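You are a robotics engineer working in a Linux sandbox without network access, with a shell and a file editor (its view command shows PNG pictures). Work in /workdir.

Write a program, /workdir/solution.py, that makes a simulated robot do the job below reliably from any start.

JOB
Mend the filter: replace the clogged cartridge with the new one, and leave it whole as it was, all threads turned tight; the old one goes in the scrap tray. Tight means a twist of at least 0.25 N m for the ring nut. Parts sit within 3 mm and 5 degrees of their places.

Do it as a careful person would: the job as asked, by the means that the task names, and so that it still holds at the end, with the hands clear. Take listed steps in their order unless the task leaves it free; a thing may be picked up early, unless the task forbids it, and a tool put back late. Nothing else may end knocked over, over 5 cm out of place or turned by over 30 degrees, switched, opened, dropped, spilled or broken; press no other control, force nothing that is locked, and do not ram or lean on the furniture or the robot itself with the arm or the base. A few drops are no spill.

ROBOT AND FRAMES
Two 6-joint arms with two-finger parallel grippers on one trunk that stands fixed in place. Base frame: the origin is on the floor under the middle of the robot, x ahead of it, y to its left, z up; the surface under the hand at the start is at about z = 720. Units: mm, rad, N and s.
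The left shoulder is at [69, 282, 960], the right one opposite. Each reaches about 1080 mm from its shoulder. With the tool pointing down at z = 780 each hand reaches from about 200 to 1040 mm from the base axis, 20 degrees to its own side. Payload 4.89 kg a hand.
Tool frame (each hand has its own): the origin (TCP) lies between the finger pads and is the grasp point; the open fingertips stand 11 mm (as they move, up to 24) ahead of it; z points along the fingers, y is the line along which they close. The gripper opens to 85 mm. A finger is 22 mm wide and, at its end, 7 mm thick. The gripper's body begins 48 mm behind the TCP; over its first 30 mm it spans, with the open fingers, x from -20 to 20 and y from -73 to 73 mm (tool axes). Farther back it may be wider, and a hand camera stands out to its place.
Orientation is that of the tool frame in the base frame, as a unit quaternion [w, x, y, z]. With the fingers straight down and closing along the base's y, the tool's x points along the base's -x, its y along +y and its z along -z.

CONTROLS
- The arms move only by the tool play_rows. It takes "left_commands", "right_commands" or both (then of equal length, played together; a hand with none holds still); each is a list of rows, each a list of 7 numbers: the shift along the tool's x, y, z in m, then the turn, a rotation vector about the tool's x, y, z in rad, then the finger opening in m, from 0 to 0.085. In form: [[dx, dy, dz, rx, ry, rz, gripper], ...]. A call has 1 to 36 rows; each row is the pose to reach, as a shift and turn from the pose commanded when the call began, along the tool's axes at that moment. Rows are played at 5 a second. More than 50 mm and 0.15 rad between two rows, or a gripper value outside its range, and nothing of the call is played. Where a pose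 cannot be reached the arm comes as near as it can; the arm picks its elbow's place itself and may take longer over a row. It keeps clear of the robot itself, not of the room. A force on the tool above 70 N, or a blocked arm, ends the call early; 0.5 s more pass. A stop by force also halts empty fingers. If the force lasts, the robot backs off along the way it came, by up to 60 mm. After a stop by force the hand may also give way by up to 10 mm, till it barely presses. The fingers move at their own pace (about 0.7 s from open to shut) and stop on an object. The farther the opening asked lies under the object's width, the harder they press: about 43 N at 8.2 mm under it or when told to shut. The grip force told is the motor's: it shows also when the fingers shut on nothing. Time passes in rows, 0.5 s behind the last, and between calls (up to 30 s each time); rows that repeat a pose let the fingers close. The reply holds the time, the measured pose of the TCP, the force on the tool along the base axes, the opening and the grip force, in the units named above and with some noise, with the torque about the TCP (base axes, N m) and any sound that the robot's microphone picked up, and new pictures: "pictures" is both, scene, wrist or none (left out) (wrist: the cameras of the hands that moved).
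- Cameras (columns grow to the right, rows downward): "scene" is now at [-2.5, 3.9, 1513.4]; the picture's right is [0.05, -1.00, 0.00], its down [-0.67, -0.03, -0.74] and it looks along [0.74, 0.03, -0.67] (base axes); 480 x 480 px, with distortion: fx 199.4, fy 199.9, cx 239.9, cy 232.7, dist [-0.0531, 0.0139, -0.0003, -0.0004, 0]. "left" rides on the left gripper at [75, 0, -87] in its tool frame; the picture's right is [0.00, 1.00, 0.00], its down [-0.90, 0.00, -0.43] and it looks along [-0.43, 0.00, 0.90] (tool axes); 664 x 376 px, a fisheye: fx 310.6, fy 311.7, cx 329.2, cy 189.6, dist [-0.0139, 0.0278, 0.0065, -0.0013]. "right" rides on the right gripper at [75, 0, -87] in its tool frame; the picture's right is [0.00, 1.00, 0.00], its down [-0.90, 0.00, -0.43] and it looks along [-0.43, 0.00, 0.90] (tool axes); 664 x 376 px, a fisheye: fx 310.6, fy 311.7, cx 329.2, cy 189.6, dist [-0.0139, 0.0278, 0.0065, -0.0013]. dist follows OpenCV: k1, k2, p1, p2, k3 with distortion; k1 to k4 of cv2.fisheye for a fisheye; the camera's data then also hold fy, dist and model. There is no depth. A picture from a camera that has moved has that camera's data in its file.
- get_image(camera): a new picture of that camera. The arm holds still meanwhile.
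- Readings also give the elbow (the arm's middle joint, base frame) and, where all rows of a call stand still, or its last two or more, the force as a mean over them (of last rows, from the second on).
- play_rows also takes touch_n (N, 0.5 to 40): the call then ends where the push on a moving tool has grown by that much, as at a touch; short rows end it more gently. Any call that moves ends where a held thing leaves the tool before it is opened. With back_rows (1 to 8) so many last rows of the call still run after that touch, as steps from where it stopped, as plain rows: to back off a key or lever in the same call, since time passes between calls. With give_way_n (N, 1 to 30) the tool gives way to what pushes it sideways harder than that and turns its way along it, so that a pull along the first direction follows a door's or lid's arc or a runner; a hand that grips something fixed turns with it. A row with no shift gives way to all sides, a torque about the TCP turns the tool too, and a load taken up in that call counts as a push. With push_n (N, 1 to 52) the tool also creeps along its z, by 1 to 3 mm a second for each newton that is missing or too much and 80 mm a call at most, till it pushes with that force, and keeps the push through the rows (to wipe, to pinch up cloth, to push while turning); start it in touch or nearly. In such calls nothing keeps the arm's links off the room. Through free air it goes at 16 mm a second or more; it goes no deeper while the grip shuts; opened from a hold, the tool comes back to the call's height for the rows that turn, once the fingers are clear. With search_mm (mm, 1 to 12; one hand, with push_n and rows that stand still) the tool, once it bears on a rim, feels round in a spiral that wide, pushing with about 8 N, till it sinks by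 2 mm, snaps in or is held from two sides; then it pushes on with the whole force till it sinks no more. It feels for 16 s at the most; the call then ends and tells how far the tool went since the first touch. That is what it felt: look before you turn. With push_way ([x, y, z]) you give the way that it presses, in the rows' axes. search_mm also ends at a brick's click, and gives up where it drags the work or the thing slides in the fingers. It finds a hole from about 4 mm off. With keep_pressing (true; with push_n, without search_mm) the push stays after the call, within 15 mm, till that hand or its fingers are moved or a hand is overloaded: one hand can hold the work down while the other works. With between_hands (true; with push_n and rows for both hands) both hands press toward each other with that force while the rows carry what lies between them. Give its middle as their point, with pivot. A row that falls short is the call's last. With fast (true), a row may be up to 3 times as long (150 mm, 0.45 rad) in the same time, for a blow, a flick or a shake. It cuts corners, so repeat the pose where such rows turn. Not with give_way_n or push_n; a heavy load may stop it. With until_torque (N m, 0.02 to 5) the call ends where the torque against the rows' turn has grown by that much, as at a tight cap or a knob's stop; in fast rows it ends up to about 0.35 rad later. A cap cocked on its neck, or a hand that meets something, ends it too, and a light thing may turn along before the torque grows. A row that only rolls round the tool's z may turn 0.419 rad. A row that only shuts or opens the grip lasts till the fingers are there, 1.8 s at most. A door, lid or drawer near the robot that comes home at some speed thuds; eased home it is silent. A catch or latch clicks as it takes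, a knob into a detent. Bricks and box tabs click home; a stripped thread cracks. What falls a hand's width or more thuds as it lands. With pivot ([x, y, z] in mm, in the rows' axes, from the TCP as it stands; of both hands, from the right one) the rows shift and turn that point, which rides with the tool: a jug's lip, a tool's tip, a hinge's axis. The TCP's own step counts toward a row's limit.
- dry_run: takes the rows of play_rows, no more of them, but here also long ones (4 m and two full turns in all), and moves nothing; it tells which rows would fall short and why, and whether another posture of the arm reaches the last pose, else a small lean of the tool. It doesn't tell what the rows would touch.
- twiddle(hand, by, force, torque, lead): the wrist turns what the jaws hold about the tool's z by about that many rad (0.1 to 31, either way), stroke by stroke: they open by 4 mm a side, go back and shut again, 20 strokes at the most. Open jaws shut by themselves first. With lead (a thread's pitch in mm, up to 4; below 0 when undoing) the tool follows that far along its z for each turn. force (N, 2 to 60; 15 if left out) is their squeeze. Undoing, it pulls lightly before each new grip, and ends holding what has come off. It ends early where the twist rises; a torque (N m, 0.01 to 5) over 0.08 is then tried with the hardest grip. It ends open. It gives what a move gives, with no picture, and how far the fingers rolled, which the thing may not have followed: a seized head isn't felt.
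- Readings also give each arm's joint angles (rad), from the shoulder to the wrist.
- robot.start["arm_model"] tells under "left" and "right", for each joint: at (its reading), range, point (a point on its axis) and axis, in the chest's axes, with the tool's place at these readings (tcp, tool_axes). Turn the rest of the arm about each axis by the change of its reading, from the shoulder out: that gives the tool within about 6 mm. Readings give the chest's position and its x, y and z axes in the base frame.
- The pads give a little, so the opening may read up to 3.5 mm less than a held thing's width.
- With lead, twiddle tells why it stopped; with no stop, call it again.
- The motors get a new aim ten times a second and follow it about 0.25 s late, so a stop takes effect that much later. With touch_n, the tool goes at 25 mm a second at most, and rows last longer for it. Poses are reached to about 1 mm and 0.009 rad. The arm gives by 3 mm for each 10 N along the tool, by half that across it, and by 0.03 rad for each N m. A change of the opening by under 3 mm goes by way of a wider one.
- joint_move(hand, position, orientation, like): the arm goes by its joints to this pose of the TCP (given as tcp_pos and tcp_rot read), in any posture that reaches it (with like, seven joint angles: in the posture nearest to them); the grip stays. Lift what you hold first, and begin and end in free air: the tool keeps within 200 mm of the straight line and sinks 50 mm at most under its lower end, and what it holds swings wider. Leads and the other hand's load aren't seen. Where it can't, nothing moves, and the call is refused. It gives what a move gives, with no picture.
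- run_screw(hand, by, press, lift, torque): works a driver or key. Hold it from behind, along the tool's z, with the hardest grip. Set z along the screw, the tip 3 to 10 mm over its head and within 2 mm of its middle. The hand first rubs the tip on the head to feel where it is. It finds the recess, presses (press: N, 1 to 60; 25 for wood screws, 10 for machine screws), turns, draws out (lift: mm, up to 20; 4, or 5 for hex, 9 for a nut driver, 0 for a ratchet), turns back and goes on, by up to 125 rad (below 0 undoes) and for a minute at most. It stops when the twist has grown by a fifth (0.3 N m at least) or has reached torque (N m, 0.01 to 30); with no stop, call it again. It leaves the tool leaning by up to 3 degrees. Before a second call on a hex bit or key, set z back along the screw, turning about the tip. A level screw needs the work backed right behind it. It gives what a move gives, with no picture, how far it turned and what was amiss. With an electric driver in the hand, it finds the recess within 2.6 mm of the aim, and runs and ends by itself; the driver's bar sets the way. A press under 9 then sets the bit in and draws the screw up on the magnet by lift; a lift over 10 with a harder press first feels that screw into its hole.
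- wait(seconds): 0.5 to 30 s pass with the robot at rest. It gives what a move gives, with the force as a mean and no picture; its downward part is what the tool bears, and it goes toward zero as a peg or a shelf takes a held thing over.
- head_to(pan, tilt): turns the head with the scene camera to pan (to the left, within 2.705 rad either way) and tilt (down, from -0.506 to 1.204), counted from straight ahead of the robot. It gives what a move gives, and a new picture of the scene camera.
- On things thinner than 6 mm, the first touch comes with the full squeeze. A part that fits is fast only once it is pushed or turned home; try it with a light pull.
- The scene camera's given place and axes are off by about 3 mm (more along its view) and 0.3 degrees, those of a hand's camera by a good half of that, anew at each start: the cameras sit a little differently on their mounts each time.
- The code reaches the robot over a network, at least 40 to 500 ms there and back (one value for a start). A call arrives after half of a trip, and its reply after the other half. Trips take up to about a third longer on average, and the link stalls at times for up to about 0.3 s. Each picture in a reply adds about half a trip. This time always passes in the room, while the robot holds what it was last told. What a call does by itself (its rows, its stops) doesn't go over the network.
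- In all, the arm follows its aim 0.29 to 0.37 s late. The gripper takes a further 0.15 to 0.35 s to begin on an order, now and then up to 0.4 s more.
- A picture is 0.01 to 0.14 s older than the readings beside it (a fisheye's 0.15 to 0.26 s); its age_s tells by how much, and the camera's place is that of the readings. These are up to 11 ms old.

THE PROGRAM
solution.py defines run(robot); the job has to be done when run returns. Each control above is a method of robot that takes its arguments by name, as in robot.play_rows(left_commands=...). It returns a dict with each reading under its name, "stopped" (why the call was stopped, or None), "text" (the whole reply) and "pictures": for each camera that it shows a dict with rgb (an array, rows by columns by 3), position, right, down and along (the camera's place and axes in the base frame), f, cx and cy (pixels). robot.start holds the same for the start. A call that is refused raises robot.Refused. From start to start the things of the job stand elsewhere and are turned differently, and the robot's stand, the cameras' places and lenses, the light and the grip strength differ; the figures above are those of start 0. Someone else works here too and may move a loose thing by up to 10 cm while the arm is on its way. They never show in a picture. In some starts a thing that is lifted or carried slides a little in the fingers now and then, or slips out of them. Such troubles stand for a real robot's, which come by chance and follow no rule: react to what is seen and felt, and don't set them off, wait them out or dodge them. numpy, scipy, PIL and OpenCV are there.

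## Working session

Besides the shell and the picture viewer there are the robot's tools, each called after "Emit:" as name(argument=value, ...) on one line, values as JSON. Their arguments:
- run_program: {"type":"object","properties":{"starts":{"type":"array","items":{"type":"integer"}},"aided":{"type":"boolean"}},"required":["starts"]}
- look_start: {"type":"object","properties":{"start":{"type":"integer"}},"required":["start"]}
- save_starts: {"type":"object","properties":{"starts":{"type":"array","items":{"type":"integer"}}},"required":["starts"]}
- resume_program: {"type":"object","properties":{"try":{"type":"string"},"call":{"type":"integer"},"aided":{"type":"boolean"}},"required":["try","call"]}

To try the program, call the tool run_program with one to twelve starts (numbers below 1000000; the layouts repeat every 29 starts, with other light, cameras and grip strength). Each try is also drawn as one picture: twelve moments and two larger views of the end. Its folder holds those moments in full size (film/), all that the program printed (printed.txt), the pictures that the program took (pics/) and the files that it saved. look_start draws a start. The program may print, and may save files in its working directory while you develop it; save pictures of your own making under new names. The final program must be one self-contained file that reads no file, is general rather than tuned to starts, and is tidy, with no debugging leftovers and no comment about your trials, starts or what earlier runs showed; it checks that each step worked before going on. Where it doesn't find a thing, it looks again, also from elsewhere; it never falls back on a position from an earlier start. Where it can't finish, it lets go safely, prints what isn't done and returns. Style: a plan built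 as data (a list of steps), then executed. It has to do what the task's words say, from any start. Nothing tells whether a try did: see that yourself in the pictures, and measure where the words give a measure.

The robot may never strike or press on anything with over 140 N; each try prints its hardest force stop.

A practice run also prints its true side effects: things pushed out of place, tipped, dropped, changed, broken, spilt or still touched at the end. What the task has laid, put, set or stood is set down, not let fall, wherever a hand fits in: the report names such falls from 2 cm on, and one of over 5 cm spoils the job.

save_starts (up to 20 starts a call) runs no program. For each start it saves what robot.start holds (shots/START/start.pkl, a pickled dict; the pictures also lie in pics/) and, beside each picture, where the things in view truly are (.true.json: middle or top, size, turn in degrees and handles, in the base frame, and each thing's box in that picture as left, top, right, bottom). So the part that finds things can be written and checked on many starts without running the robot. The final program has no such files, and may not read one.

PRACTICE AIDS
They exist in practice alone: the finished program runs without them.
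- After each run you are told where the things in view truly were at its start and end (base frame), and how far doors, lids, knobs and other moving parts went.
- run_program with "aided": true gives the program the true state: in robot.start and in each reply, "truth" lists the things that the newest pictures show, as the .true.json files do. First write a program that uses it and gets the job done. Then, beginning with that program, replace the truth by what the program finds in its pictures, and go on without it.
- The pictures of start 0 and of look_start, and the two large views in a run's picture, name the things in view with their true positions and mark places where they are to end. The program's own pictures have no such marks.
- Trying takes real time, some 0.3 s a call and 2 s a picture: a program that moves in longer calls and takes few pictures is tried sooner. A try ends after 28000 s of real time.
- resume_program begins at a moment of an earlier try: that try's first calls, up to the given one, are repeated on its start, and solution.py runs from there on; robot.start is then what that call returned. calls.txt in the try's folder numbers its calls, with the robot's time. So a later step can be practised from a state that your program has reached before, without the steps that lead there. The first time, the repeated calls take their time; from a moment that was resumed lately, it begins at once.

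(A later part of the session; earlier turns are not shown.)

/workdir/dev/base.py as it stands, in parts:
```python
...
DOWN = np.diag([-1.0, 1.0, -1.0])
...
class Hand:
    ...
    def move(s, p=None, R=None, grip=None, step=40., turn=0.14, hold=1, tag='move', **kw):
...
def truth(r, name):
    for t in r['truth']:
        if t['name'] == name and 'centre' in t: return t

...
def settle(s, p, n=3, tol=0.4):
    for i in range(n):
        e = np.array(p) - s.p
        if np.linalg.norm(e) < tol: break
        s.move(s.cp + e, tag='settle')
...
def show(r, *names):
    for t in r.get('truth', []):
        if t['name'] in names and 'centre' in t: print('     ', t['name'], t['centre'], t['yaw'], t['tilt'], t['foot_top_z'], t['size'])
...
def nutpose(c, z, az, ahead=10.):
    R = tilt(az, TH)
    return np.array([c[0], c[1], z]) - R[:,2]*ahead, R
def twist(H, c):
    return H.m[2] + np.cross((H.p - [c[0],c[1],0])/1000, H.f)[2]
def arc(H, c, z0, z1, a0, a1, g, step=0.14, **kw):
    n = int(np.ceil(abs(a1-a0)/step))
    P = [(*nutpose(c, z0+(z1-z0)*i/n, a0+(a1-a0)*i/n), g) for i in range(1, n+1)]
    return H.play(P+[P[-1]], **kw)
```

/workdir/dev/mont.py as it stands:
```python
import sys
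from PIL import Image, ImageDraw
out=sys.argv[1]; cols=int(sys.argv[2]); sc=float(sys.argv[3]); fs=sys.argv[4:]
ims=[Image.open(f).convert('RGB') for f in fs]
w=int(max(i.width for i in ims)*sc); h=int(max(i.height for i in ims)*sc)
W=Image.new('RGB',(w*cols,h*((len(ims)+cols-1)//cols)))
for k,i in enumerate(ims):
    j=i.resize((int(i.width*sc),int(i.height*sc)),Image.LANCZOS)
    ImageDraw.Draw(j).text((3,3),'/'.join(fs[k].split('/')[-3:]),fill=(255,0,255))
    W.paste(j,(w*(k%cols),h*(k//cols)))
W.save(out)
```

Emit:
resume_program(try="006_start2", call=58, aided=true)

```text
start 2: the program ran to its end; ended at 210 s after 21 calls; force stops 0; side effects: filter dome is still touched; picture: runs/007_start2/film.png
truly, at the start (base frame, mm): filter dome middle [632.0, 35.0, 812.0], turned -90.0 degrees; new cartridge middle [563.0, 387.0, 754.0], turned 131.0 degrees; ring nut middle [632.0, 35.0, 769.0], turned -90.0 degrees; scrap tray top [557.0, -245.0, 724.0], turned -90.0 degrees; scrap tray middle [557.0, -245.0, 735.0], turned -90.0 degrees; cartridge rack middle [567.0, 305.0, 732.0], turned -90.0 degrees; filter leaflet middle [838.0, 154.0, 853.0], turned -86.0 degrees; brass stem middle [532.0, -450.0, 759.0], turned -90.0 degrees; air coupling middle [582.0, -450.0, 757.0], turned -90.0 degrees; brass stem middle [482.0, -450.0, 759.0], turned -90.0 degrees; brass stem middle [432.0, -450.0, 759.0], turned -90.0 degrees; exhaust silencer middle [582.0, -500.0, 758.0], turned -90.0 degrees
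truly, at the end (base frame, mm): filter dome middle [632.0, 34.0, 900.0], turned -90.0 degrees; new cartridge middle [563.0, 387.0, 754.0], turned 131.0 degrees; ring nut middle [633.0, 35.0, 857.0], turned 3.0 degrees; clogged cartridge middle [632.0, 35.0, 801.0], turned -90.0 degrees; scrap tray top [557.0, -245.0, 724.0], turned -90.0 degrees; cartridge rack middle [567.0, 305.0, 732.0], turned -90.0 degrees; filter leaflet middle [838.0, 154.0, 853.0], turned -86.0 degrees; yellow lead plug middle [494.0, 569.0, 727.0], turned -146.0 degrees; scrap tray middle [557.0, -245.0, 735.0], turned -90.0 degrees; black hose plug middle [444.0, 569.0, 727.0], turned -146.0 degrees
ve: p=[632.4  34.7 829.9] z=[ 0.004 -0.004 -1.   ] yaw=-0.002 F=[ 1.1 -0.8  0.2] M=[ 0.    0.   -0.03] open=40.3 gf=31.2 q6=0.49 stop=None
[192.5] right move: p=[631.6  34.9 831.9] z=[ 0.006 -0.002 -1.   ] yaw=-0.002 F=[ 0.5  0.5 -2.2] M=[ 0.02 -0.05  0.  ] open=40.3 gf=31.5 q6=0.49 stop=None
      filter dome [631.0, 35.0, 814.0] -90.0 0 [772.0, 856.0] [45.0, 45.0, 84.0]
      ring nut [632.0, 35.0, 777.0] 2.0 0 [768.0, 787.0] [56.0, 56.0, 19.0]
[194.6] right move: p=[632.4  34.8 835.7] z=[ 0.004 -0.004 -1.   ] yaw=-0.002 F=[ 0.2 -0.2 -1.7] M=[ 0.05 -0.01  0.02] open=40.3 gf=31.6 q6=0.49 stop=None
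      filter dome [632.0, 35.0, 818.0] -90.0 0 [776.0, 860.0] [45.0, 45.0, 84.0]
      ring nut [632.0, 35.0, 777.0] 2.0 0 [768.0, 787.0] [56.0, 56.0, 19.0]
[196.8] right move: p=[631.4  33.7 838.3] z=[ 0.004 -0.002 -1.   ] yaw=-0.002 F=[ 0.4  0.6 -2. ] M=[ 0.05 -0.04  0.01] open=40.3 gf=31.5 q6=0.489 stop=None
      filter dome [631.0, 34.0, 821.0] -90.0 0 [778.0, 863.0] [45.0, 45.0, 84.0]
      ring nut [632.0, 35.0, 778.0] 3.0 0 [768.0, 788.0] [56.0, 56.0, 19.0]
[199.1] right move: p=[631.6  33.6 848.7] z=[ 0.004 -0.004 -1.   ] yaw=-0.002 F=[ 0.1  0.  -2.3] M=[-0.02 -0.01  0.04] open=40.3 gf=31.5 q6=0.489 stop=None
      filter dome [631.0, 34.0, 831.0] -90.0 0 [789.0, 873.0] [45.0, 45.0, 84.0]
      ring nut [632.0, 34.0, 788.0] 3.0 0 [779.0, 798.0] [56.0, 56.0, 19.0]
[201.7] right move: p=[631.6  33.3 869.9] z=[ 0.004 -0.004 -1.   ] yaw=-0.002 F=[-0.3  0.4 -1.7] M=[ 0.01 -0.02  0.01] open=40.3 gf=31.1 q6=0.489 stop=None
      filter dome [631.0, 33.0, 852.0] -90.0 0 [810.0, 894.0] [45.0, 45.0, 84.0]
      ring nut [632.0, 34.0, 810.0] 3.0 0 [800.0, 819.0] [56.0, 56.0, 19.0]
[205.6] right move: p=[632.5  34.5 917.2] z=[ 0.004 -0.004 -1.   ] yaw=-0.002 F=[-0.2 -0.6 -2.4] M=[ 0.    0.02 -0.02] open=40.3 gf=31.8 q6=0.49 stop=None
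      filter dome [632.0, 34.0, 899.0] -90.0 0 [857.0, 942.0] [45.0, 45.0, 84.0]
      ring nut [633.0, 35.0, 857.0] 3.0 0 [847.0, 867.0] [56.0, 56.0, 19.0]
      clogged cartridge [632.0, 35.0, 801.0] -90.0 0 [766.0, 835.0] [28.0, 28.0, 69.0]
[209.3] left move: p=[597.8 295.7 877.1] z=[ 0.145 -0.63  -0.763] yaw=-1.349 F=[-0.3  0.1  0.1] M=[ 0.   -0.02 -0.02] open=85.1 gf=0.0 q6=-1.703 stop=None
      filter dome [632.0, 34.0, 900.0] -90.0 0 [858.0, 942.0] [45.0, 45.0, 84.0]
      ring nut [633.0, 35.0, 857.0] 3.0 0 [848.0, 867.0] [56.0, 56.0, 19.0]
      clogged cartridge [632.0, 35.0, 801.0] -90.0 0 [766.0, 835.0] [28.0, 28.0, 69.0]
```

```bash
cd /workdir; sed 's/z=\[[^]]*\]//' runs/007_start2/printed.txt | head -22; python3 dev/mont.py m.png 3 1 $(ls runs/007_start2/pics/*t.png | tail -9)
```

```text
[162.4] right grip: p=[624.   37.6 787.3]  yaw=-0.295 F=[0.6 0.2 0.9] M=[-0.01  0.05  0.  ] open=56.1 gf=27.8 q6=0.785 stop=None
[166.1] right undo: p=[629.2  27.1 787.7]  yaw=1.272 F=[0.3 1.  2.8] M=[ 0.    0.04 -0.01] open=56.1 gf=27.3 q6=-0.796 stop=None
[167.9] right pull: p=[629.2  27.1 788.5]  yaw=1.272 F=[ 0.   0.  -0.1] M=[-0.01 -0.02  0.  ] open=56.1 gf=26.9 q6=-0.794 stop=None
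[169.8] right unpull: p=[629.9  27.1 787.6]  yaw=1.272 F=[-1.   1.   2.5] M=[0.   0.01 0.  ] open=56.1 gf=26.8 q6=-0.794 stop=None
[172.1] right open: p=[629.9  27.1 786.8]  yaw=1.272 F=[-0.4 -0.4  0.8] M=[0.01 0.04 0.  ] open=70.2 gf=0.0 q6=-0.794 stop=None
      filter dome [632.0, 35.0, 812.0] -90.0 0 [770.0, 854.0] [45.0, 45.0, 84.0]
      ring nut [632.0, 35.0, 777.0] 2.0 0 [768.0, 787.0] [56.0, 56.0, 19.0]
[176.0] right back: p=[624.6  37.6 786.1]  yaw=-0.306 F=[-0.1  0.  -0.5] M=[ 0.03  0.   -0.01] open=70.2 gf=0.1 q6=0.792 stop=None
[177.9] right move: p=[563.3  55.6 836.5]  yaw=-0.307 F=[ 0.3  0.3 -1.2] M=[ 0.   -0.01  0.  ] open=85.4 gf=0.1 q6=0.895 stop=None
[180.6] right move: p=[570.7  35.  919.2]  yaw=-0.002 F=[ 0.6 -0.1 -0.9] M=[0.01 0.01 0.01] open=85.4 gf=0.1 q6=0.534 stop=None
[182.3] right move: p=[632.2  31.8 879.5]  yaw=-0.002 F=[-0.7  0.5  0.2] M=[0. 0. 0.] open=85.4 gf=0.2 q6=0.487 stop=None
[184.6] right move: p=[631.2  35.1 830.5]  yaw=-0.002 F=[ 0.1 -0.2  0.6] M=[0.03 0.   0.02] open=85.4 gf=0.0 q6=0.49 stop=None
[186.0] right settle: p=[632.4  34.9 829.8]  yaw=-0.002 F=[-0.1  0.6 -0.6] M=[ 0.01 -0.02 -0.01] open=85.4 gf=0.0 q6=0.49 stop=None
[187.6] right settle: p=[632.3  34.9 829.8]  yaw=-0.002 F=[ 0.2  0.4 -0.3] M=[-0.05 -0.03 -0.03] open=85.4 gf=0.1 q6=0.49 stop=None
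[190.5] right move: p=[632.4  34.7 829.9]  yaw=-0.002 F=[ 1.1 -0.8  0.2] M=[ 0.    0.   -0.03] open=40.3 gf=31.2 q6=0.49 stop=None
[192.5] right move: p=[631.6  34.9 831.9]  yaw=-0.002 F=[ 0.5  0.5 -2.2] M=[ 0.02 -0.05  0.  ] open=40.3 gf=31.5 q6=0.49 stop=None
      filter dome [631.0, 35.0, 814.0] -90.0 0 [772.0, 856.0] [45.0, 45.0, 84.0]
      ring nut [632.0, 35.0, 777.0] 2.0 0 [768.0, 787.0] [56.0, 56.0, 19.0]
[194.6] right move: p=[632.4  34.8 835.7]  yaw=-0.002 F=[ 0.2 -0.2 -1.7] M=[ 0.05 -0.01  0.02] open=40.3 gf=31.6 q6=0.49 stop=None
      filter dome [632.0, 35.0, 818.0] -90.0 0 [776.0, 860.0] [45.0, 45.0, 84.0]
      ring nut [632.0, 35.0, 777.0] 2.0 0 [768.0, 787.0] [56.0, 56.0, 19.0]
[196.8] right move: p=[631.4  33.7 838.3]  yaw=-0.002 F=[ 0.4  0.6 -2. ] M=[ 0.05 -0.04  0.01] open=40.3 gf=31.5 q6=0.489 stop=None
```

View /workdir/m.png

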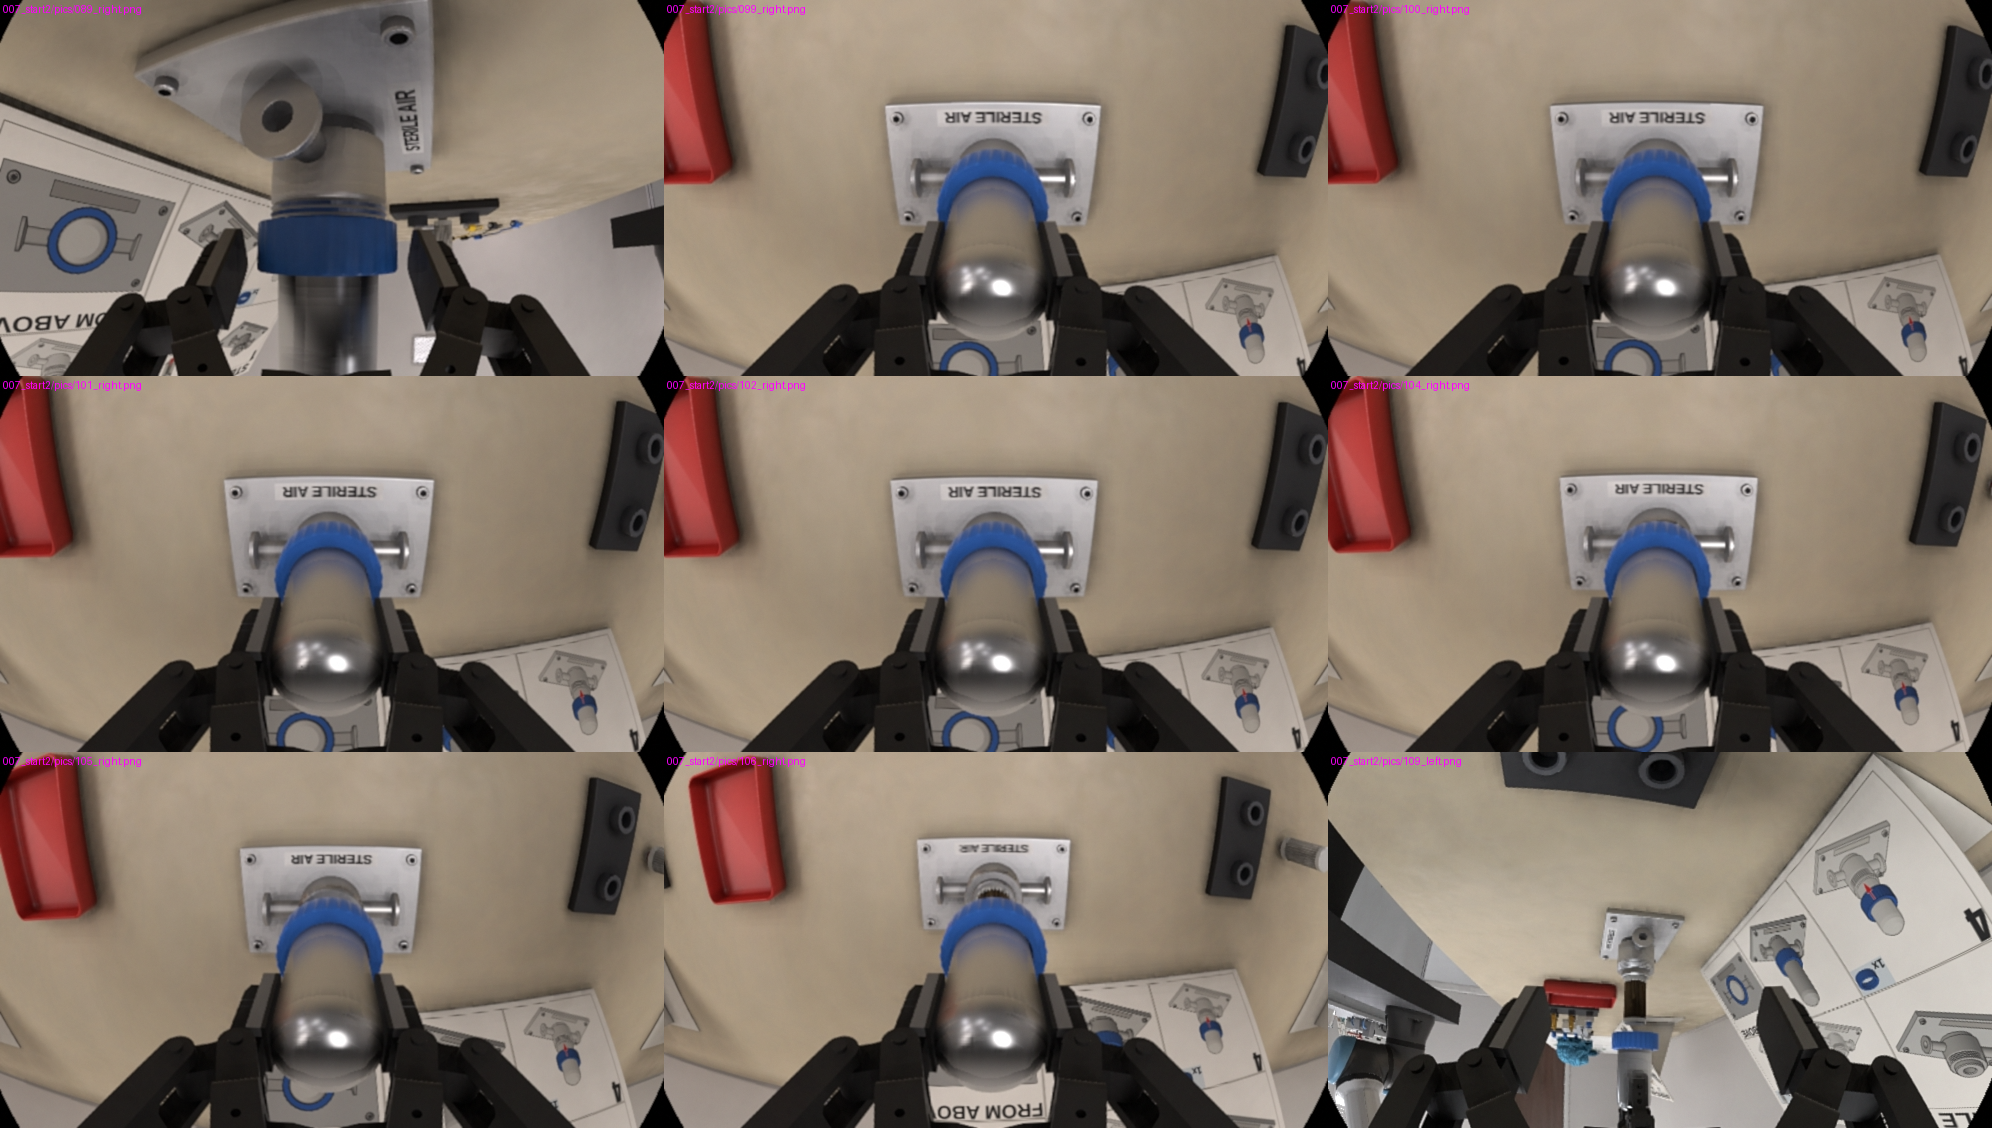

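```bash
cd /workdir; cat > dev/e6.py <<'E'
ALL=('ring nut','filter dome','clogged cartridge','new cartridge')
def run(robot):
    L = Hand(robot,'left'); H = Hand(robot,'right'); H.grip=30; H.cR=DOWN
    c = np.array([632.,35])
    L.move([560,380,1000],DOWN)
    spot = np.array([500,-80.])
    H.move([*c,930]); H.move([*spot,930]); H.move([*spot,800],step=20)
    r=H.move([*spot,770],touch_n=4,pictures='wrist'); show(r,*ALL)
    r=H.move(grip=70,hold=3,pictures='wrist'); show(r,*ALL)
    r=H.move([*spot,900],pictures='wrist'); show(r,*ALL)
    r=H.move([*(c-[20,0]),880],pictures='wrist',grip=50); show(r,*ALL)
    H.move([*c,860]); H.move([*c,820],step=10); H.settle([*c,820],n=2)
    H.move(grip=19,hold=3,pictures='wrist')
    for dz in (1.5,1.5,1.5,1.5,2,2,5,30):
        r = H.move(H.cp+[0,0,dz],hold=3,step=5,pictures='wrist'); show(r,'clogged cartridge')
    tray=np.array([557,-245.])
    H.move([*c,900]); r=H.move([*tray,900],pictures='wrist'); show(r,*ALL)
    H.move([*tray,795],step=20)
    r=H.move([*tray,770],touch_n=2,pictures='wrist'); show(r,*ALL)
    r=H.move(grip=45,hold=3,pictures='wrist'); show(r,*ALL)
    r=H.move([*tray,900],pictures='wrist'); show(r,*ALL)
    H.move([500,-300,950])
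    L.move([c[0]-20,c[1],880],pictures='wrist')
    L.move([c[0]-20,c[1],830],pictures='wrist')
    L.move([c[0]-20,c[1],900])
    n=np.array([563,387.])
    L.move([*n,900],grip=60); L.move([*n,820]);L.move([*n,774],step=10); L.settle([*n,774],n=2)
    r=L.move(grip=19,hold=3,pictures='wrist'); show(r,*ALL)
    r=L.move([*n,900],pictures='wrist'); show(r,*ALL)
    r=L.move([*c,900],pictures='wrist'); show(r,*ALL)
    L.move([*c,838],step=10); L.settle([*c,838],n=2)
    for k in range(14):
        r = L.move(L.cp-[0,0,2],hold=3,step=5,pictures='wrist'); show(r,'new cartridge')
        if L.f[2]>25: break
    r=L.move(grip=45,hold=3,pictures='wrist'); show(r,*ALL)
    r=L.move([*c,900],pictures='wrist'); show(r,*ALL)
    L.move([560,380,1000])
E
cat dev/base.py dev/e6.py > solution.py; tail -2 runs/007_start2/calls.txt
```

```text
78 209.3 s play_rows
79 209.7 s get_image
```

Emit:
resume_program(try="007_start2", call=79, aided=true)

```text
start 2: the program ran to its end; ended at 342 s after 59 calls; force stops 0; side effects: none; picture: runs/008_start2/film.png
truly, at the start (base frame, mm): filter dome middle [632.0, 35.0, 812.0], turned -90.0 degrees; new cartridge middle [563.0, 387.0, 754.0], turned 131.0 degrees; ring nut middle [632.0, 35.0, 769.0], turned -90.0 degrees; scrap tray top [557.0, -245.0, 724.0], turned -90.0 degrees; scrap tray middle [557.0, -245.0, 735.0], turned -90.0 degrees; cartridge rack middle [567.0, 305.0, 732.0], turned -90.0 degrees; filter leaflet middle [838.0, 154.0, 853.0], turned -86.0 degrees; brass stem middle [532.0, -450.0, 759.0], turned -90.0 degrees; air coupling middle [582.0, -450.0, 757.0], turned -90.0 degrees; brass stem middle [482.0, -450.0, 759.0], turned -90.0 degrees; brass stem middle [432.0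, -450.0, 759.0], turned -90.0 degrees; exhaust silencer middle [582.0, -500.0, 758.0], turned -90.0 degrees
truly, at the end (base frame, mm): filter dome middle [500.0, -81.0, 762.0], turned -90.0 degrees; new cartridge middle [632.0, 35.0, 801.0], turned 132.0 degrees; ring nut middle [501.0, -81.0, 729.0], turned 2.0 degrees; clogged cartridge middle [558.0, -245.0, 758.0], turned -90.0 degrees; scrap tray top [557.0, -245.0, 724.0], turned -90.0 degrees; scrap tray middle [557.0, -245.0, 735.0], turned -90.0 degrees; brass stem middle [482.0, -450.0, 759.0], turned -90.0 degrees; brass stem middle [532.0, -450.0, 759.0], turned -90.0 degrees; brass stem middle [432.0, -450.0, 759.0], turned -90.0 degrees; air coupling middle [582.0, -450.0, 757.0], turned -90.0 degrees; brass stem middle [482.0, -500.0, 759.0], turned -90.0 degrees; brass stem middle [532.0, -500.0, 759.0], turned -90.0 degrees; cartridge rack middle [567.0, 305.0, 732.0], turned -90.0 degrees; stem rack middle [507.0, -475.0, 733.0], turned -90.0 degrees; brass stem middle [432.0, -500.0, 759.0], turned -90.0 degrees; exhaust silencer middle [582.0, -500.0, 758.0], turned -90.0 degrees
2 -1.   ] yaw=-0.002 F=[ 0.4 -2.1  9.7] M=[-0.14  0.01  0.01] open=27.3 gf=27.3 q6=0.394 stop=None
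      new cartridge [632.0, 35.0, 805.0] 132.0 0 [771.0, 840.0] [28.0, 28.0, 69.0]
[324.6] left move: p=[632.4  35.6 824.1] z=[-0.    -0.006 -1.   ] yaw=-0.002 F=[-0.3 -3.9 12.7] M=[-0.14  0.04  0.01] open=27.3 gf=27.5 q6=0.393 stop=None
      new cartridge [632.0, 35.0, 805.0] 132.0 1 [770.0, 839.0] [28.0, 28.0, 69.0]
[326.7] left move: p=[632.4  35.6 823.9] z=[-0.    -0.006 -1.   ] yaw=-0.002 F=[ 0.  -3.7 13.3] M=[-0.21  0.05 -0.01] open=27.3 gf=27.2 q6=0.393 stop=None
      new cartridge [632.0, 35.0, 804.0] 132.0 1 [770.0, 839.0] [28.0, 28.0, 69.0]
[328.8] left move: p=[632.4  35.4 820. ] z=[-0.    -0.006 -1.   ] yaw=-0.002 F=[ 0.6 -4.5 10. ] M=[-0.21  0.04 -0.01] open=27.3 gf=27.1 q6=0.393 stop=None
      new cartridge [632.0, 35.0, 801.0] 132.0 1 [766.0, 835.0] [28.0, 28.0, 69.0]
[330.9] left move: p=[632.4  35.3 819.9] z=[-0.    -0.004 -1.   ] yaw=-0.002 F=[-1.4 -3.4 16.6] M=[-0.14  0.09 -0.01] open=27.3 gf=27.3 q6=0.393 stop=None
      new cartridge [632.0, 35.0, 801.0] 132.0 0 [766.0, 835.0] [28.0, 28.0, 69.0]
[332.9] left move: p=[632.5  35.2 819.9] z=[-0.    -0.004 -1.   ] yaw=-0.002 F=[-2.9 -3.3 20.6] M=[-0.1   0.16 -0.02] open=27.3 gf=27.4 q6=0.393 stop=None
      new cartridge [632.0, 35.0, 801.0] 132.0 0 [766.0, 835.0] [28.0, 28.0, 69.0]
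[336.4] left move: p=[632.5  35.2 819.9] z=[-0.    -0.002 -1.   ] yaw=-0.004 F=[-0.6 -0.4 -0.6] M=[-0.01 -0.01  0.01] open=44.8 gf=0.1 q6=0.393 stop=None
      filter dome [500.0, -81.0, 762.0] -90.0 0 [720.0, 804.0] [45.0, 45.0, 84.0]
      new cartridge [632.0, 35.0, 801.0] 132.0 0 [766.0, 835.0] [28.0, 28.0, 69.0]
      ring nut [501.0, -81.0, 729.0] 2.0 0 [720.0, 739.0] [56.0, 56.0, 19.0]
      clogged cartridge [558.0, -245.0, 758.0] -90.0 0 [724.0, 793.0] [28.0, 28.0, 69.0]
[338.4] left move: p=[630.1  36.1 903.3] z=[-0.    -0.002 -1.   ] yaw=-0.002 F=[ 0.5 -0.8 -0.2] M=[-0.02 -0.02 -0.01] open=45.0 gf=0.1 q6=0.393 stop=None
      filter dome [500.0, -81.0, 762.0] -90.0 0 [720.0, 804.0] [45.0, 45.0, 84.0]
      new cartridge [632.0, 35.0, 801.0] 132.0 0 [766.0, 835.0] [28.0, 28.0, 69.0]
      ring nut [501.0, -81.0, 729.0] 2.0 0 [720.0, 739.0] [56.0, 56.0, 19.0]
      clogged cartridge [558.0, -245.0, 758.0] -90.0 0 [724.0, 793.0] [28.0, 28.0, 69.0]
[341.9] left move: p=[ 562.6  377.6 1002.5] z=[ 0.002  0.006 -1.   ] yaw=-0.002 F=[ 0.1 -0.2  0.7] M=[ 0.    0.   -0.01] open=44.7 gf=0.0 q6=-0.185 stop=None
```

```bash
cd /workdir; sed 's/z=\[[^]]*\]//; s/yaw=[^ ]*//; s/q6=[^ ]*//; s/stop=None//; s/\[[0-9]*.0, [0-9]*.0, [0-9]*.0\]$//' runs/008_start2/printed.txt | cut -c1-170 | awk '/filter dome|ring nut/{n++; if(n>8) next} {print}' | head -105; ls runs/008_start2/pics/*.png | tr '\n' ' ' | sed 's/runs.008_start2.pics.//g'
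```

```text
[211.9] left move: p=[ 561.4  379.1 1002.3]   F=[ 0.9 -0.3 -0.5] M=[-0.03 -0.01  0.05] open=85.1 gf=0.0  
[213.4] right move: p=[632.5  33.7 929.3]   F=[ 0.6  0.2 -1.3] M=[-0.02 -0.01 -0.01] open=40.1 gf=31.5  
[215.7] right move: p=[499.  -81.4 930.4]   F=[ 0.   0.9 -1.5] M=[-0.01  0.03 -0.01] open=40.1 gf=31.4  
[218.3] right move: p=[500.8 -81.  799.5]   F=[-0.3  0.  -0.5] M=[ 0.01 -0.01  0.02] open=40.1 gf=32.0  
[220.5] right move: p=[500.  -81.1 779.8]   F=[-0.6  0.  -1.7] M=[-0.03 -0.01 -0.03] open=40.1 gf=31.4  stop=stopped in row 1 (right hand): the force on the tool changed 
      filter dome [500.0, -81.0, 762.0] -90.0 0 [720.0, 804.0] 
      new cartridge [563.0, 387.0, 754.0] 131.0 0 [720.0, 789.0] 
      ring nut [501.0, -81.0, 729.0] 2.0 0 [720.0, 739.0] 
      clogged cartridge [632.0, 35.0, 801.0] -90.0 0 [766.0, 835.0] 
[223.2] right move: p=[500.  -81.1 780.1]   F=[0.2 0.3 0.2] M=[ 0.01 -0.02 -0.03] open=70.2 gf=0.0  
      filter dome [500.0, -81.0, 762.0] -90.0 0 [720.0, 804.0] 
      new cartridge [563.0, 387.0, 754.0] 131.0 0 [720.0, 789.0] 
      ring nut [501.0, -81.0, 729.0] 2.0 0 [720.0, 739.0] 
      clogged cartridge [632.0, 35.0, 801.0] -90.0 0 [766.0, 835.0] 
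[225.6] right move: p=[500.9 -79.  901.1]   F=[ 0.3 -0.2  0.5] M=[-0.01  0.    0.03] open=70.2 gf=0.0  
      filter dome [500.0, -81.0, 762.0] -90.0 0 [720.0, 804.0] 
      new cartridge [563.0, 387.0, 754.0] 131.0 0 [720.0, 789.0] 
      ring nut [501.0, -81.0, 729.0] 2.0 0 [720.0, 739.0] 
      clogged cartridge [632.0, 35.0, 801.0] -90.0 0 [766.0, 835.0] 
[228.1] right move: p=[611.1  37.  879.9]   F=[-0.1 -0.1 -0.7] M=[0.02 0.02 0.01] open=50.5 gf=0.2  
      filter dome [500.0, -81.0, 762.0] -90.0 0 [720.0, 804.0] 
      new cartridge [563.0, 387.0, 754.0] 131.0 0 [720.0, 789.0] 
      ring nut [501.0, -81.0, 729.0] 2.0 0 [720.0, 739.0] 
      clogged cartridge [632.0, 35.0, 801.0] -90.0 0 [766.0, 835.0] 
[229.8] right move: p=[630.3  35.1 860.9]   F=[-0.2  0.6 -0.6] M=[-0.02 -0.01  0.03] open=50.5 gf=0.0  
[232.1] right move: p=[631.6  35.5 820.3]   F=[ 0.  0. -1.] M=[ 0.02  0.02 -0.02] open=50.5 gf=0.0  
[233.6] right settle: p=[631.6  35.5 820.4]   F=[ 1.  -1.1 -0.4] M=[-0.04 -0.02 -0.01] open=50.5 gf=0.1  
[235.1] right settle: p=[632.9  35.6 819.5]   F=[0.2 0.  0.3] M=[0.02 0.   0.02] open=50.5 gf=0.0  
[237.6] right move: p=[632.9  35.2 819.7]   F=[ 0.1 -0.5 -0.4] M=[-0.01 -0.02  0.04] open=27.8 gf=34.4  
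[239.7] right move: p=[632.9  35.2 819.7]   F=[-0.2  1.2 -6.4] M=[-0.01 -0.04  0.  ] open=27.8 gf=33.8  
      clogged cartridge [632.0, 35.0, 801.0] -90.0 0 [766.0, 835.0] 
[241.9] right move: p=[632.7  35.1 819.8]   F=[ 3.4  0.6 -9.1] M=[-0.01 -0.14  0.02] open=27.8 gf=34.2  
      clogged cartridge [632.0, 35.0, 801.0] -90.0 0 [766.0, 835.0] 
[244.0] right move: p=[632.8  35.1 820.5]   F=[-0.3  0.3 -9.2] M=[ 0.02 -0.01  0.  ] open=27.8 gf=34.2  
      clogged cartridge [632.0, 35.0, 802.0] -90.0 0 [767.0, 836.0] 
[246.1] right move: p=[632.9  35.2 822.4]   F=[ -0.4   0.4 -10.1] M=[-0.01  0.02 -0.01] open=27.8 gf=34.5  
      clogged cartridge [632.0, 35.0, 804.0] -90.0 0 [769.0, 838.0] 
[248.2] right move: p=[632.8  35.2 827.6]   F=[-0.9 -0.3  1.3] M=[-0.01 -0.01 -0.03] open=27.8 gf=34.6  
      clogged cartridge [632.0, 35.0, 809.0] -90.0 0 [774.0, 843.0] 
[250.4] right move: p=[632.9  35.3 829.4]   F=[-0.6 -2.9  0.1] M=[-0.14  0.   -0.02] open=27.8 gf=33.6  
      clogged cartridge [632.0, 35.0, 811.0] -90.0 1 [776.0, 845.0] 
[252.8] right move: p=[632.5  35.7 835.9]   F=[ 0.  -0.1 -1.1] M=[ 0.01  0.01 -0.01] open=27.8 gf=33.9  
      clogged cartridge [632.0, 36.0, 817.0] -90.0 0 [782.0, 852.0] 
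[256.1] right move: p=[632.   34.4 864. ]   F=[-0.4 -0.2 -0.1] M=[-0.03  0.01 -0.04] open=27.8 gf=33.8  
      clogged cartridge [631.0, 34.0, 845.0] -90.0 0 [811.0, 880.0] 
[257.8] right move: p=[630.7  35.  898.9]   F=[ 0.4 -0.3  0. ] M=[ 0.   -0.01  0.03] open=27.8 gf=34.2  
[260.7] right move: p=[ 559.1 -245.   903.1]   F=[ 0.  -0.3 -0.3] M=[-0.03  0.02 -0.01] open=27.8 gf=34.0  
      new cartridge [563.0, 387.0, 754.0] 131.0 0 [720.0, 789.0] 
      clogged cartridge [558.0, -245.0, 884.0] -90.0 0 [849.0, 918.0] 
[263.4] right move: p=[ 558.7 -244.6  796.3]   F=[-0.5  0.4 -0.1] M=[0.02 0.03 0.  ] open=27.8 gf=34.5  
[265.6] right move: p=[ 558.3 -244.6  777.7]   F=[ 1.1 -0.5  0.6] M=[ 0.01 -0.01  0.02] open=27.8 gf=34.2  stop=stopped in row 2 (right hand): the force on the tool chang
      new cartridge [563.0, 387.0, 754.0] 131.0 0 [720.0, 789.0] 
      clogged cartridge [558.0, -245.0, 759.0] -90.0 0 [724.0, 793.0] 
[268.3] right move: p=[ 558.3 -244.6  777.7]   F=[0.7 0.1 0.4] M=[ 0.02 -0.02  0.01] open=45.6 gf=0.1  
      new cartridge [563.0, 387.0, 754.0] 131.0 0 [720.0, 789.0] 
      clogged cartridge [558.0, -245.0, 758.0] -90.0 0 [724.0, 793.0] 
[270.6] right move: p=[ 559.  -244.8  899.1]   F=[ 0.4 -0.5 -0.5] M=[-0.01  0.    0.  ] open=45.6 gf=0.0  
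      new cartridge [563.0, 387.0, 754.0] 131.0 0 [720.0, 789.0] 
      clogged cartridge [558.0, -245.0, 758.0] -90.0 0 [724.0, 793.0] 
[272.8] right move: p=[ 500.2 -297.1  950.8]   F=[-0.7 -0.4 -0.1] M=[-0.01  0.03 -0.02] open=45.6 gf=0.0  
[276.1] left move: p=[613.4  36.  882.2]   F=[ 0.4 -0.2 -0.4] M=[ 0.01  0.01 -0.03] open=85.1 gf=0.0  
[278.0] left move: p=[613.   37.7 832.5]   F=[ 1.4 -0.1  0.2] M=[0.02 0.02 0.02] open=85.1 gf=0.1  
[279.9] left move: p=[612.1  32.2 899.5]   F=[-0.5  0.1  0.8] M=[-0.02 -0.01  0.01] open=85.1 gf=0.0  
[283.0] left move: p=[564.3 389.7 902.8]   F=[-0.9  0.6 -0.4] M=[ 0.03  0.01 -0.02] open=60.6 gf=0.0  
[284.6] left move: p=[565.3 389.7 819.5]   F=[ 0.  -0.3 -0.1] M=[-0.03 -0.03  0.  ] open=60.6 gf=0.1  
[286.9] left move: p=[563.8 387.6 777.9]   F=[-0.1  0.2 -1.2] M=[0.01 0.   0.  ] open=60.6 gf=0.1  
[288.4] left settle: p=[562.9 386.5 772.5]   F=[-0.2  0.6 -0.1] M=[-0.01  0.   -0.02] open=60.6 gf=0.1  
[289.9] left settle: p=[563.1 386.6 773.5]   F=[0.5 0.  0.5] M=[-0.01 -0.02 -0.03] open=60.6 gf=0.1  
[292.4] left move: p=[564.  386.8 773.6]   F=[0.3 1.1 0. ] M=[ 0.02 -0.02 -0.01] open=27.3 gf=28.1  
      new cartridge [563.0, 387.0, 755.0] 131.0 0 [720.0, 789.0] 
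      clogged cartridge [558.0, -245.0, 758.0] -90.0 0 [724.0, 793.0] 
[294.6] left move: p=[564.9 384.1 904.5]   F=[ 0.  -0.6 -0.4] M=[-0.03  0.02  0.  ] open=27.3 gf=27.3  
      new cartridge [564.0, 384.0, 885.0] 131.0 0 [851.0, 920.0] 
      clogged cartridge [558.0, -245.0, 758.0] -90.0 0 [724.0, 793.0] 
[298.0] left move: p=[629.6  37.  902.7]   F=[-0.1  0.  -0.4] M=[ 0.02 -0.02  0.  ] open=27.3 gf=27.5  
      new cartridge [629.0, 37.0, 884.0] 131.0 0 [849.0, 918.0] 
      clogged cartridge [558.0, -245.0, 758.0] -90.0 0 [724.0, 793.0] 
[300.9] left move: p=[632.7  33.2 839.3]   F=[-0.5  0.6  0.3] M=[0.01 0.04 0.02] open=27.3 gf=27.2  
[302.3] left settle: p=[631.5  35.1 837.4]   F=[-0.2  0.4  0.7] M=[0.01 0.   0.01] open=27.3 gf=28.1  
[303.8] left settle: p=[632.4  36.3 837.2]   F=[-0.2 -0.3  0. ] M=[0.01 0.   0.02] open=27.3 gf=27.4  
[305.7] left move: p=[632.5  36.5 836. ]   F=[-0.4 -0.9 -1.1] M=[0.03 0.02 0.  ] open=27.3 gf=27.7  
      new cartridge [632.0, 36.0, 817.0] 132.0 0 [782.0, 852.0] 
[307.8] left move: p=[632.7  36.4 834.1]   F=[ 0.5  0.3 -0.4] M=[ 0.02  0.   -0.01] open=27.3 gf=26.8  
      new cartridge [632.0, 36.0, 815.0] 132.0 0 [780.0, 850.0] 
[309.9] left move: p=[632.4  35.4 832.1]   F=[ 0.3  0.4 -0.8] M=[-0.04  0.   -0.03] open=27.3 gf=26.9  
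      new cartridge [632.0, 35.0, 813.0] 132.0 0 [778.0, 847.0] 
[312.0] left move: p=[632.   35.6 829.9]   F=[-0.2 -0.1 -0.4] M=[-0.01  0.   -0.03] open=27.3 gf=27.2  
      new cartridge [631.0, 35.0, 811.0] 132.0 0 [776.0, 845.0] 
[314.1] left move: p=[632.2  35.1 828.7]   F=[ 1.4 -0.3  1.4] M=[-0.05 -0.1   0.  ] open=27.3 gf=26.7  
      new cartridge [632.0, 35.0, 810.0] 132.0 0 [775.0, 844.0] 
[316.2] left move: p=[632.2  35.4 827.4]   F=[ 1.  -2.3  4.5] M=[-0.09 -0.05  0.01] open=27.3 gf=27.6  
      new cartridge [632.0, 35.0, 808.0] 132.0 0 [774.0, 843.0] 
[318.3] left move: p=[632.2  35.2 826.1]   F=[ 0.9 -1.8  4.8] M=[-0.16 -0.04  0.06] open=27.3 gf=27.8  
      new cartridge [632.0, 35.0, 807.0] 132.0 0 [772.0, 842.0] 
[320.4] left move: p=[632.1  35.4 825.3]   F=[ 2.3 -5.1  7.1] M=[-0.26 -0.14  0.  ] open=27.3 gf=26.8  
      new cartridge [632.0, 35.0, 806.0] 132.0 1 [771.0, 841.0] 
[322.6] left move: p=[632.3  35.3 824.5]   F=[ 0.4 -2.1  9.7] M=[-0.14  0.01  0.01] open=27.3 gf=27.3  
      new cartridge [632.0, 35.0, 805.0] 132.0 0 [771.0, 840.0] 
[324.6] left move: p=[632.4  35.6 824.1]   F=[-0.3 -3.9 12.7] M=[-0.14  0.04  0.01] open=27.3 gf=27.5  
      new cartridge [632.0, 35.0, 805.0] 132.0 1 [770.0, 839.0] 
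[326.7] left move: p=[632.4  35.6 823.9]   F=[ 0.  -3.7 13.3] M=[-0.21  0.05 -0.01] open=27.3 gf=27.2  
      new cartridge [632.0, 35.0, 804.0] 132.0 1 [770.0, 839.0] 
[328.8] left move: p=[632.4  35.4 820. ]   F=[ 0.6 -4.5 10. ] M=[-0.21  0.04 -0.01] open=27.3 gf=27.1  
      new cartridge [632.0, 35.0, 801.0] 132.0 1 [766.0, 835.0] 
[330.9] left move: p=[632.4  35.3 819.9]   F=[-1.4 -3.4 16.6] M=[-0.14  0.09 -0.01] open=27.3 gf=27.3  
111_left.png 116_right.png 118_right.png 119_right.png 120_right.png 126_right.png 127_right.png 128_right.png 129_right.png 130_right.png 131_right.png 133_right.png 134_right.png 135_right.png 137_right.png 140_right.png 141_right.png 142_right.png 144_left.png 145_left.png 153_left.png 154_left.png 156_left.png 160_left.png 161_left.png 162_left.png 163_left.png 165_left.png 166_left.png 167_left.png 168_left.png 169_left.png 170_left.png 171_left.png 172_left.png 173_left.png 175_left.png 176_left.png 177_left.png 
```

```bash
cd /workdir; python3 dev/mont.py m.png 3 1 runs/008_start2/pics/{116_right,119_right,120_right,126_right,135_right,137_right,142_right,144_left,145_left,153_left,156_left,177_left}.png; tail -1 runs/008_start2/calls.txt
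```

```text
138 341.9 s play_rows
```

View /workdir/m.png

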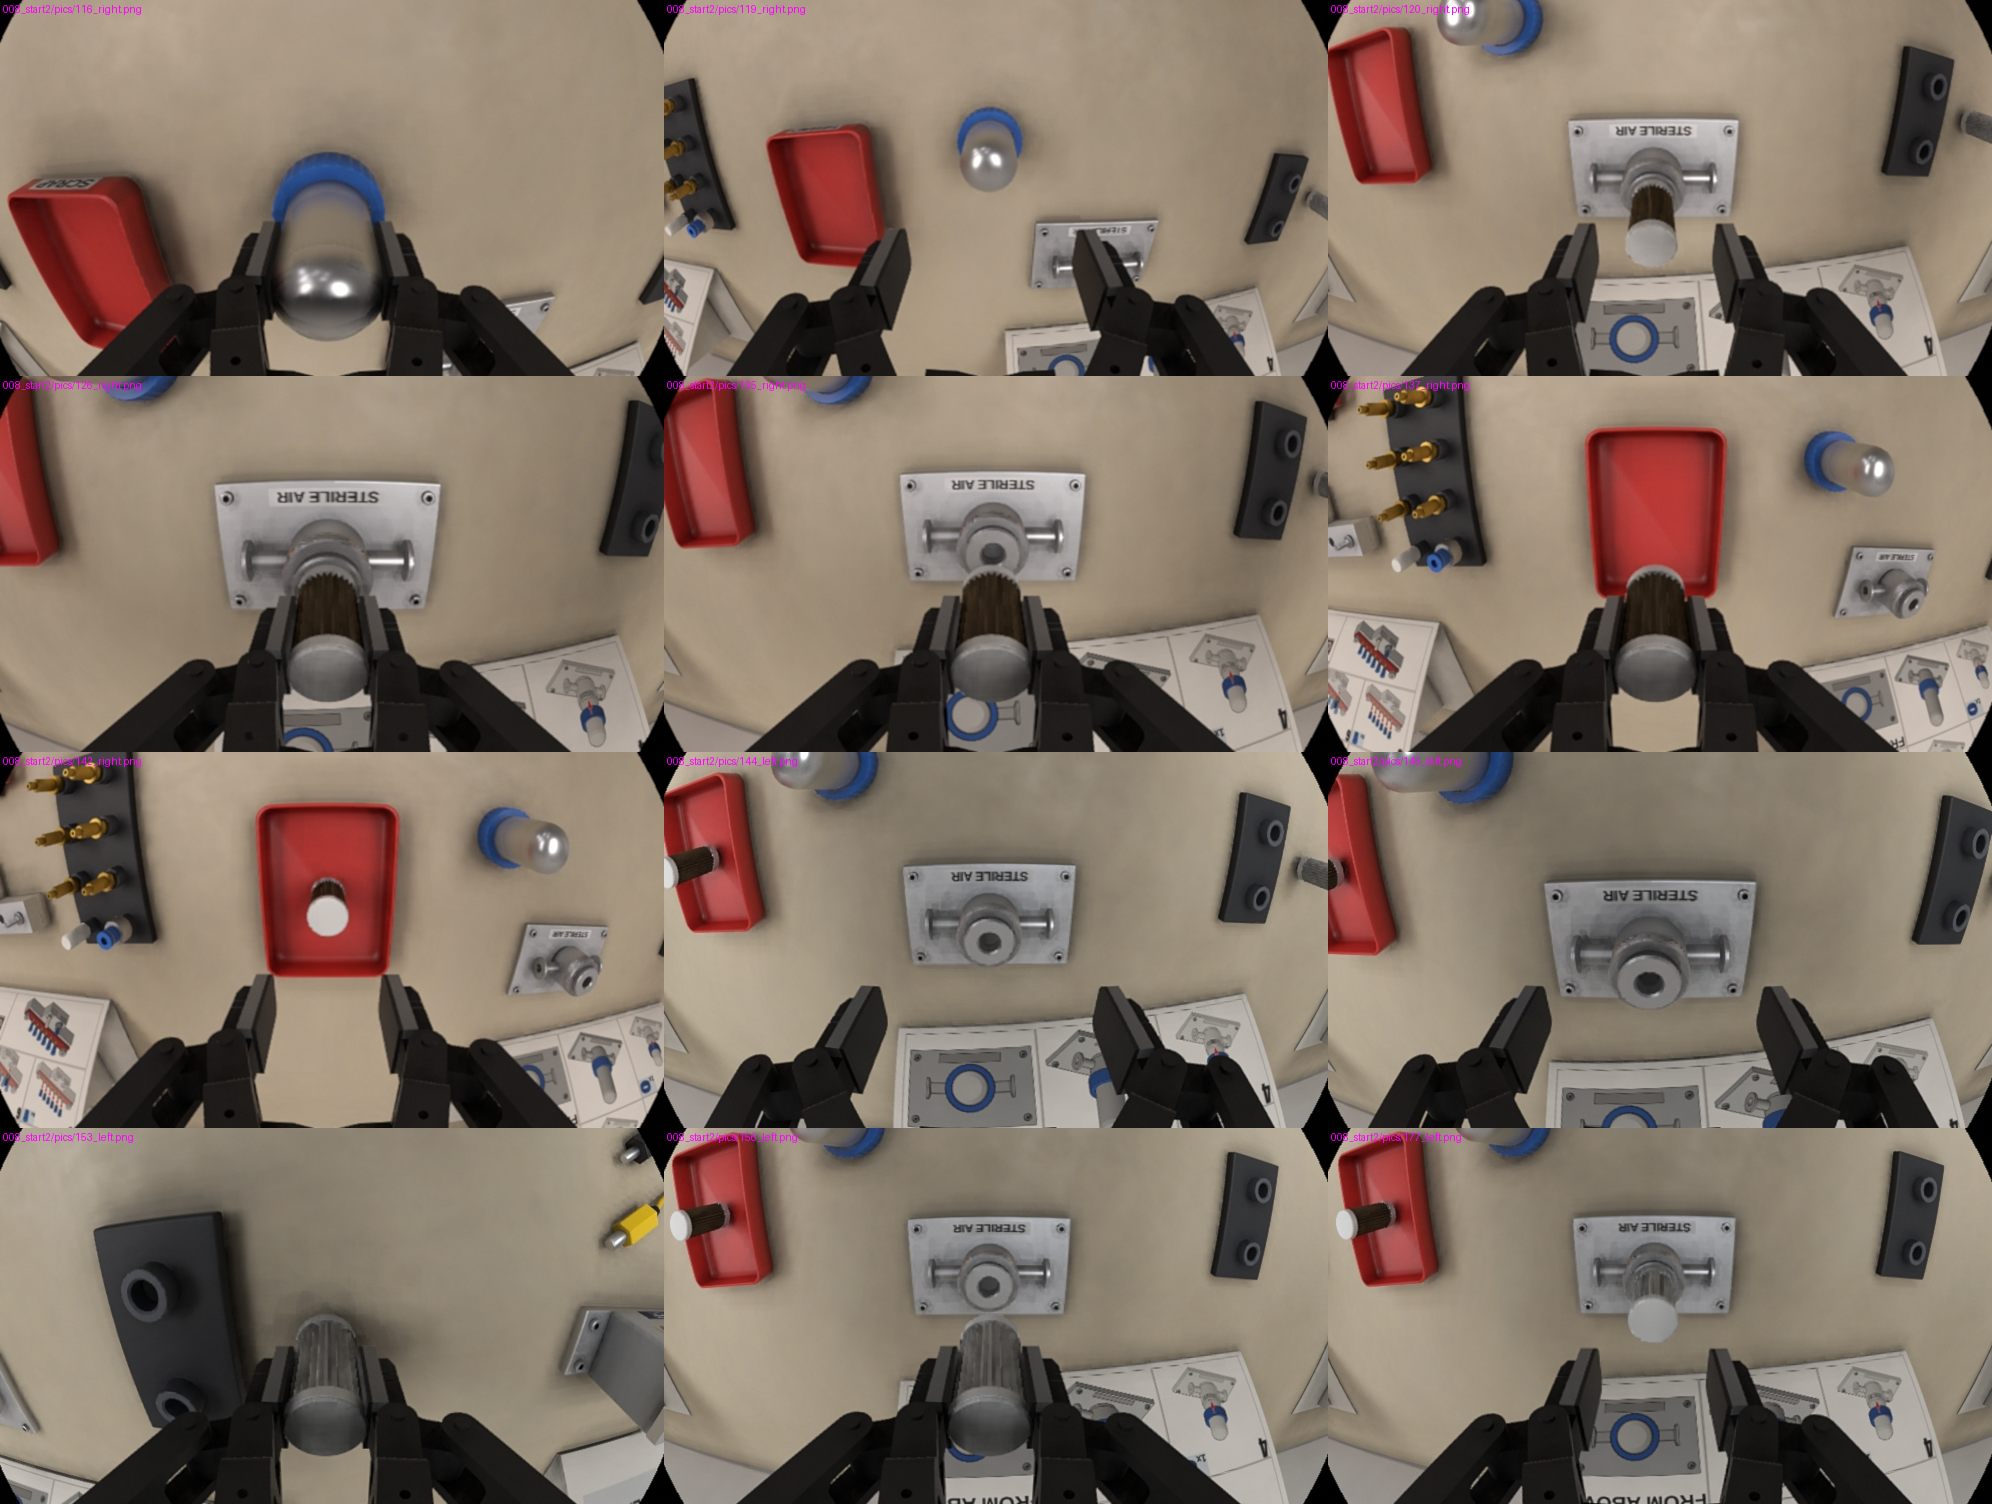

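```bash
cd /workdir; cat > dev/e7.py <<'E'
ALL=('ring nut','filter dome')
def run(robot):
    L = Hand(robot,'left'); H = Hand(robot,'right'); H.cR=DOWN
    c = np.array([632.,35])
    spot = np.array([500,-81.])
    H.move([*spot,900],grip=70); H.move([*spot,820]); H.move([*spot,780],step=10); H.settle([*spot,780],n=2)
    r=H.move(grip=30,hold=3,pictures='wrist'); show(r,*ALL)
    r=H.move([*spot,930],pictures='wrist'); show(r,*ALL)
    H.move([*c,930]); H.move([*c,912],step=10); H.settle([*c,912],n=2)
    H.move([*c,850],step=8); H.settle([*c,850],n=2)
    for k in range(14):
        r = H.move(H.cp-[0,0,2.5],hold=3,step=5,pictures='wrist'); show(r,*ALL)
        if H.f[2]>12: break
    r=H.move(grip=72,hold=3,pictures='wrist'); show(r,*ALL)
    H.move([*c,900])
    A0, A1 = -0.3, 1.27
    z = 781.
    p, R = nutpose(c, z, A1)
    H.move(p - R[:,2]*90 + [0,0,60], R, grip=72)
    H.move(p - R[:,2]*40, R)
    H.move(p, R, step=8); H.settle(p,n=1)
    for k in range(16):
        H.move(grip=48, hold=3, tag='grip')
        r = arc(H, c, z-1, z-1.6, A1, A0, 48, tag='do', until_torque=0.3)
        print('   twist', round(twist(H,c),3))
        if r['stopped']:
            print(r['text'])
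            r=H.move(hold=4,pictures='wrist'); print('   twist', round(twist(H,c),3)); show(r, *ALL)
            break
        r = H.move(grip=70, hold=3, tag='open', pictures='wrist')
        show(r, 'ring nut')
        t = truth(r,'ring nut')
        if t: z = t['centre'][2] + 4
        arc(H, c, z, z, A0, A1, 70, tag='back')
E
cat dev/base.py dev/e7.py > solution.py
```

```text
(no output)
```

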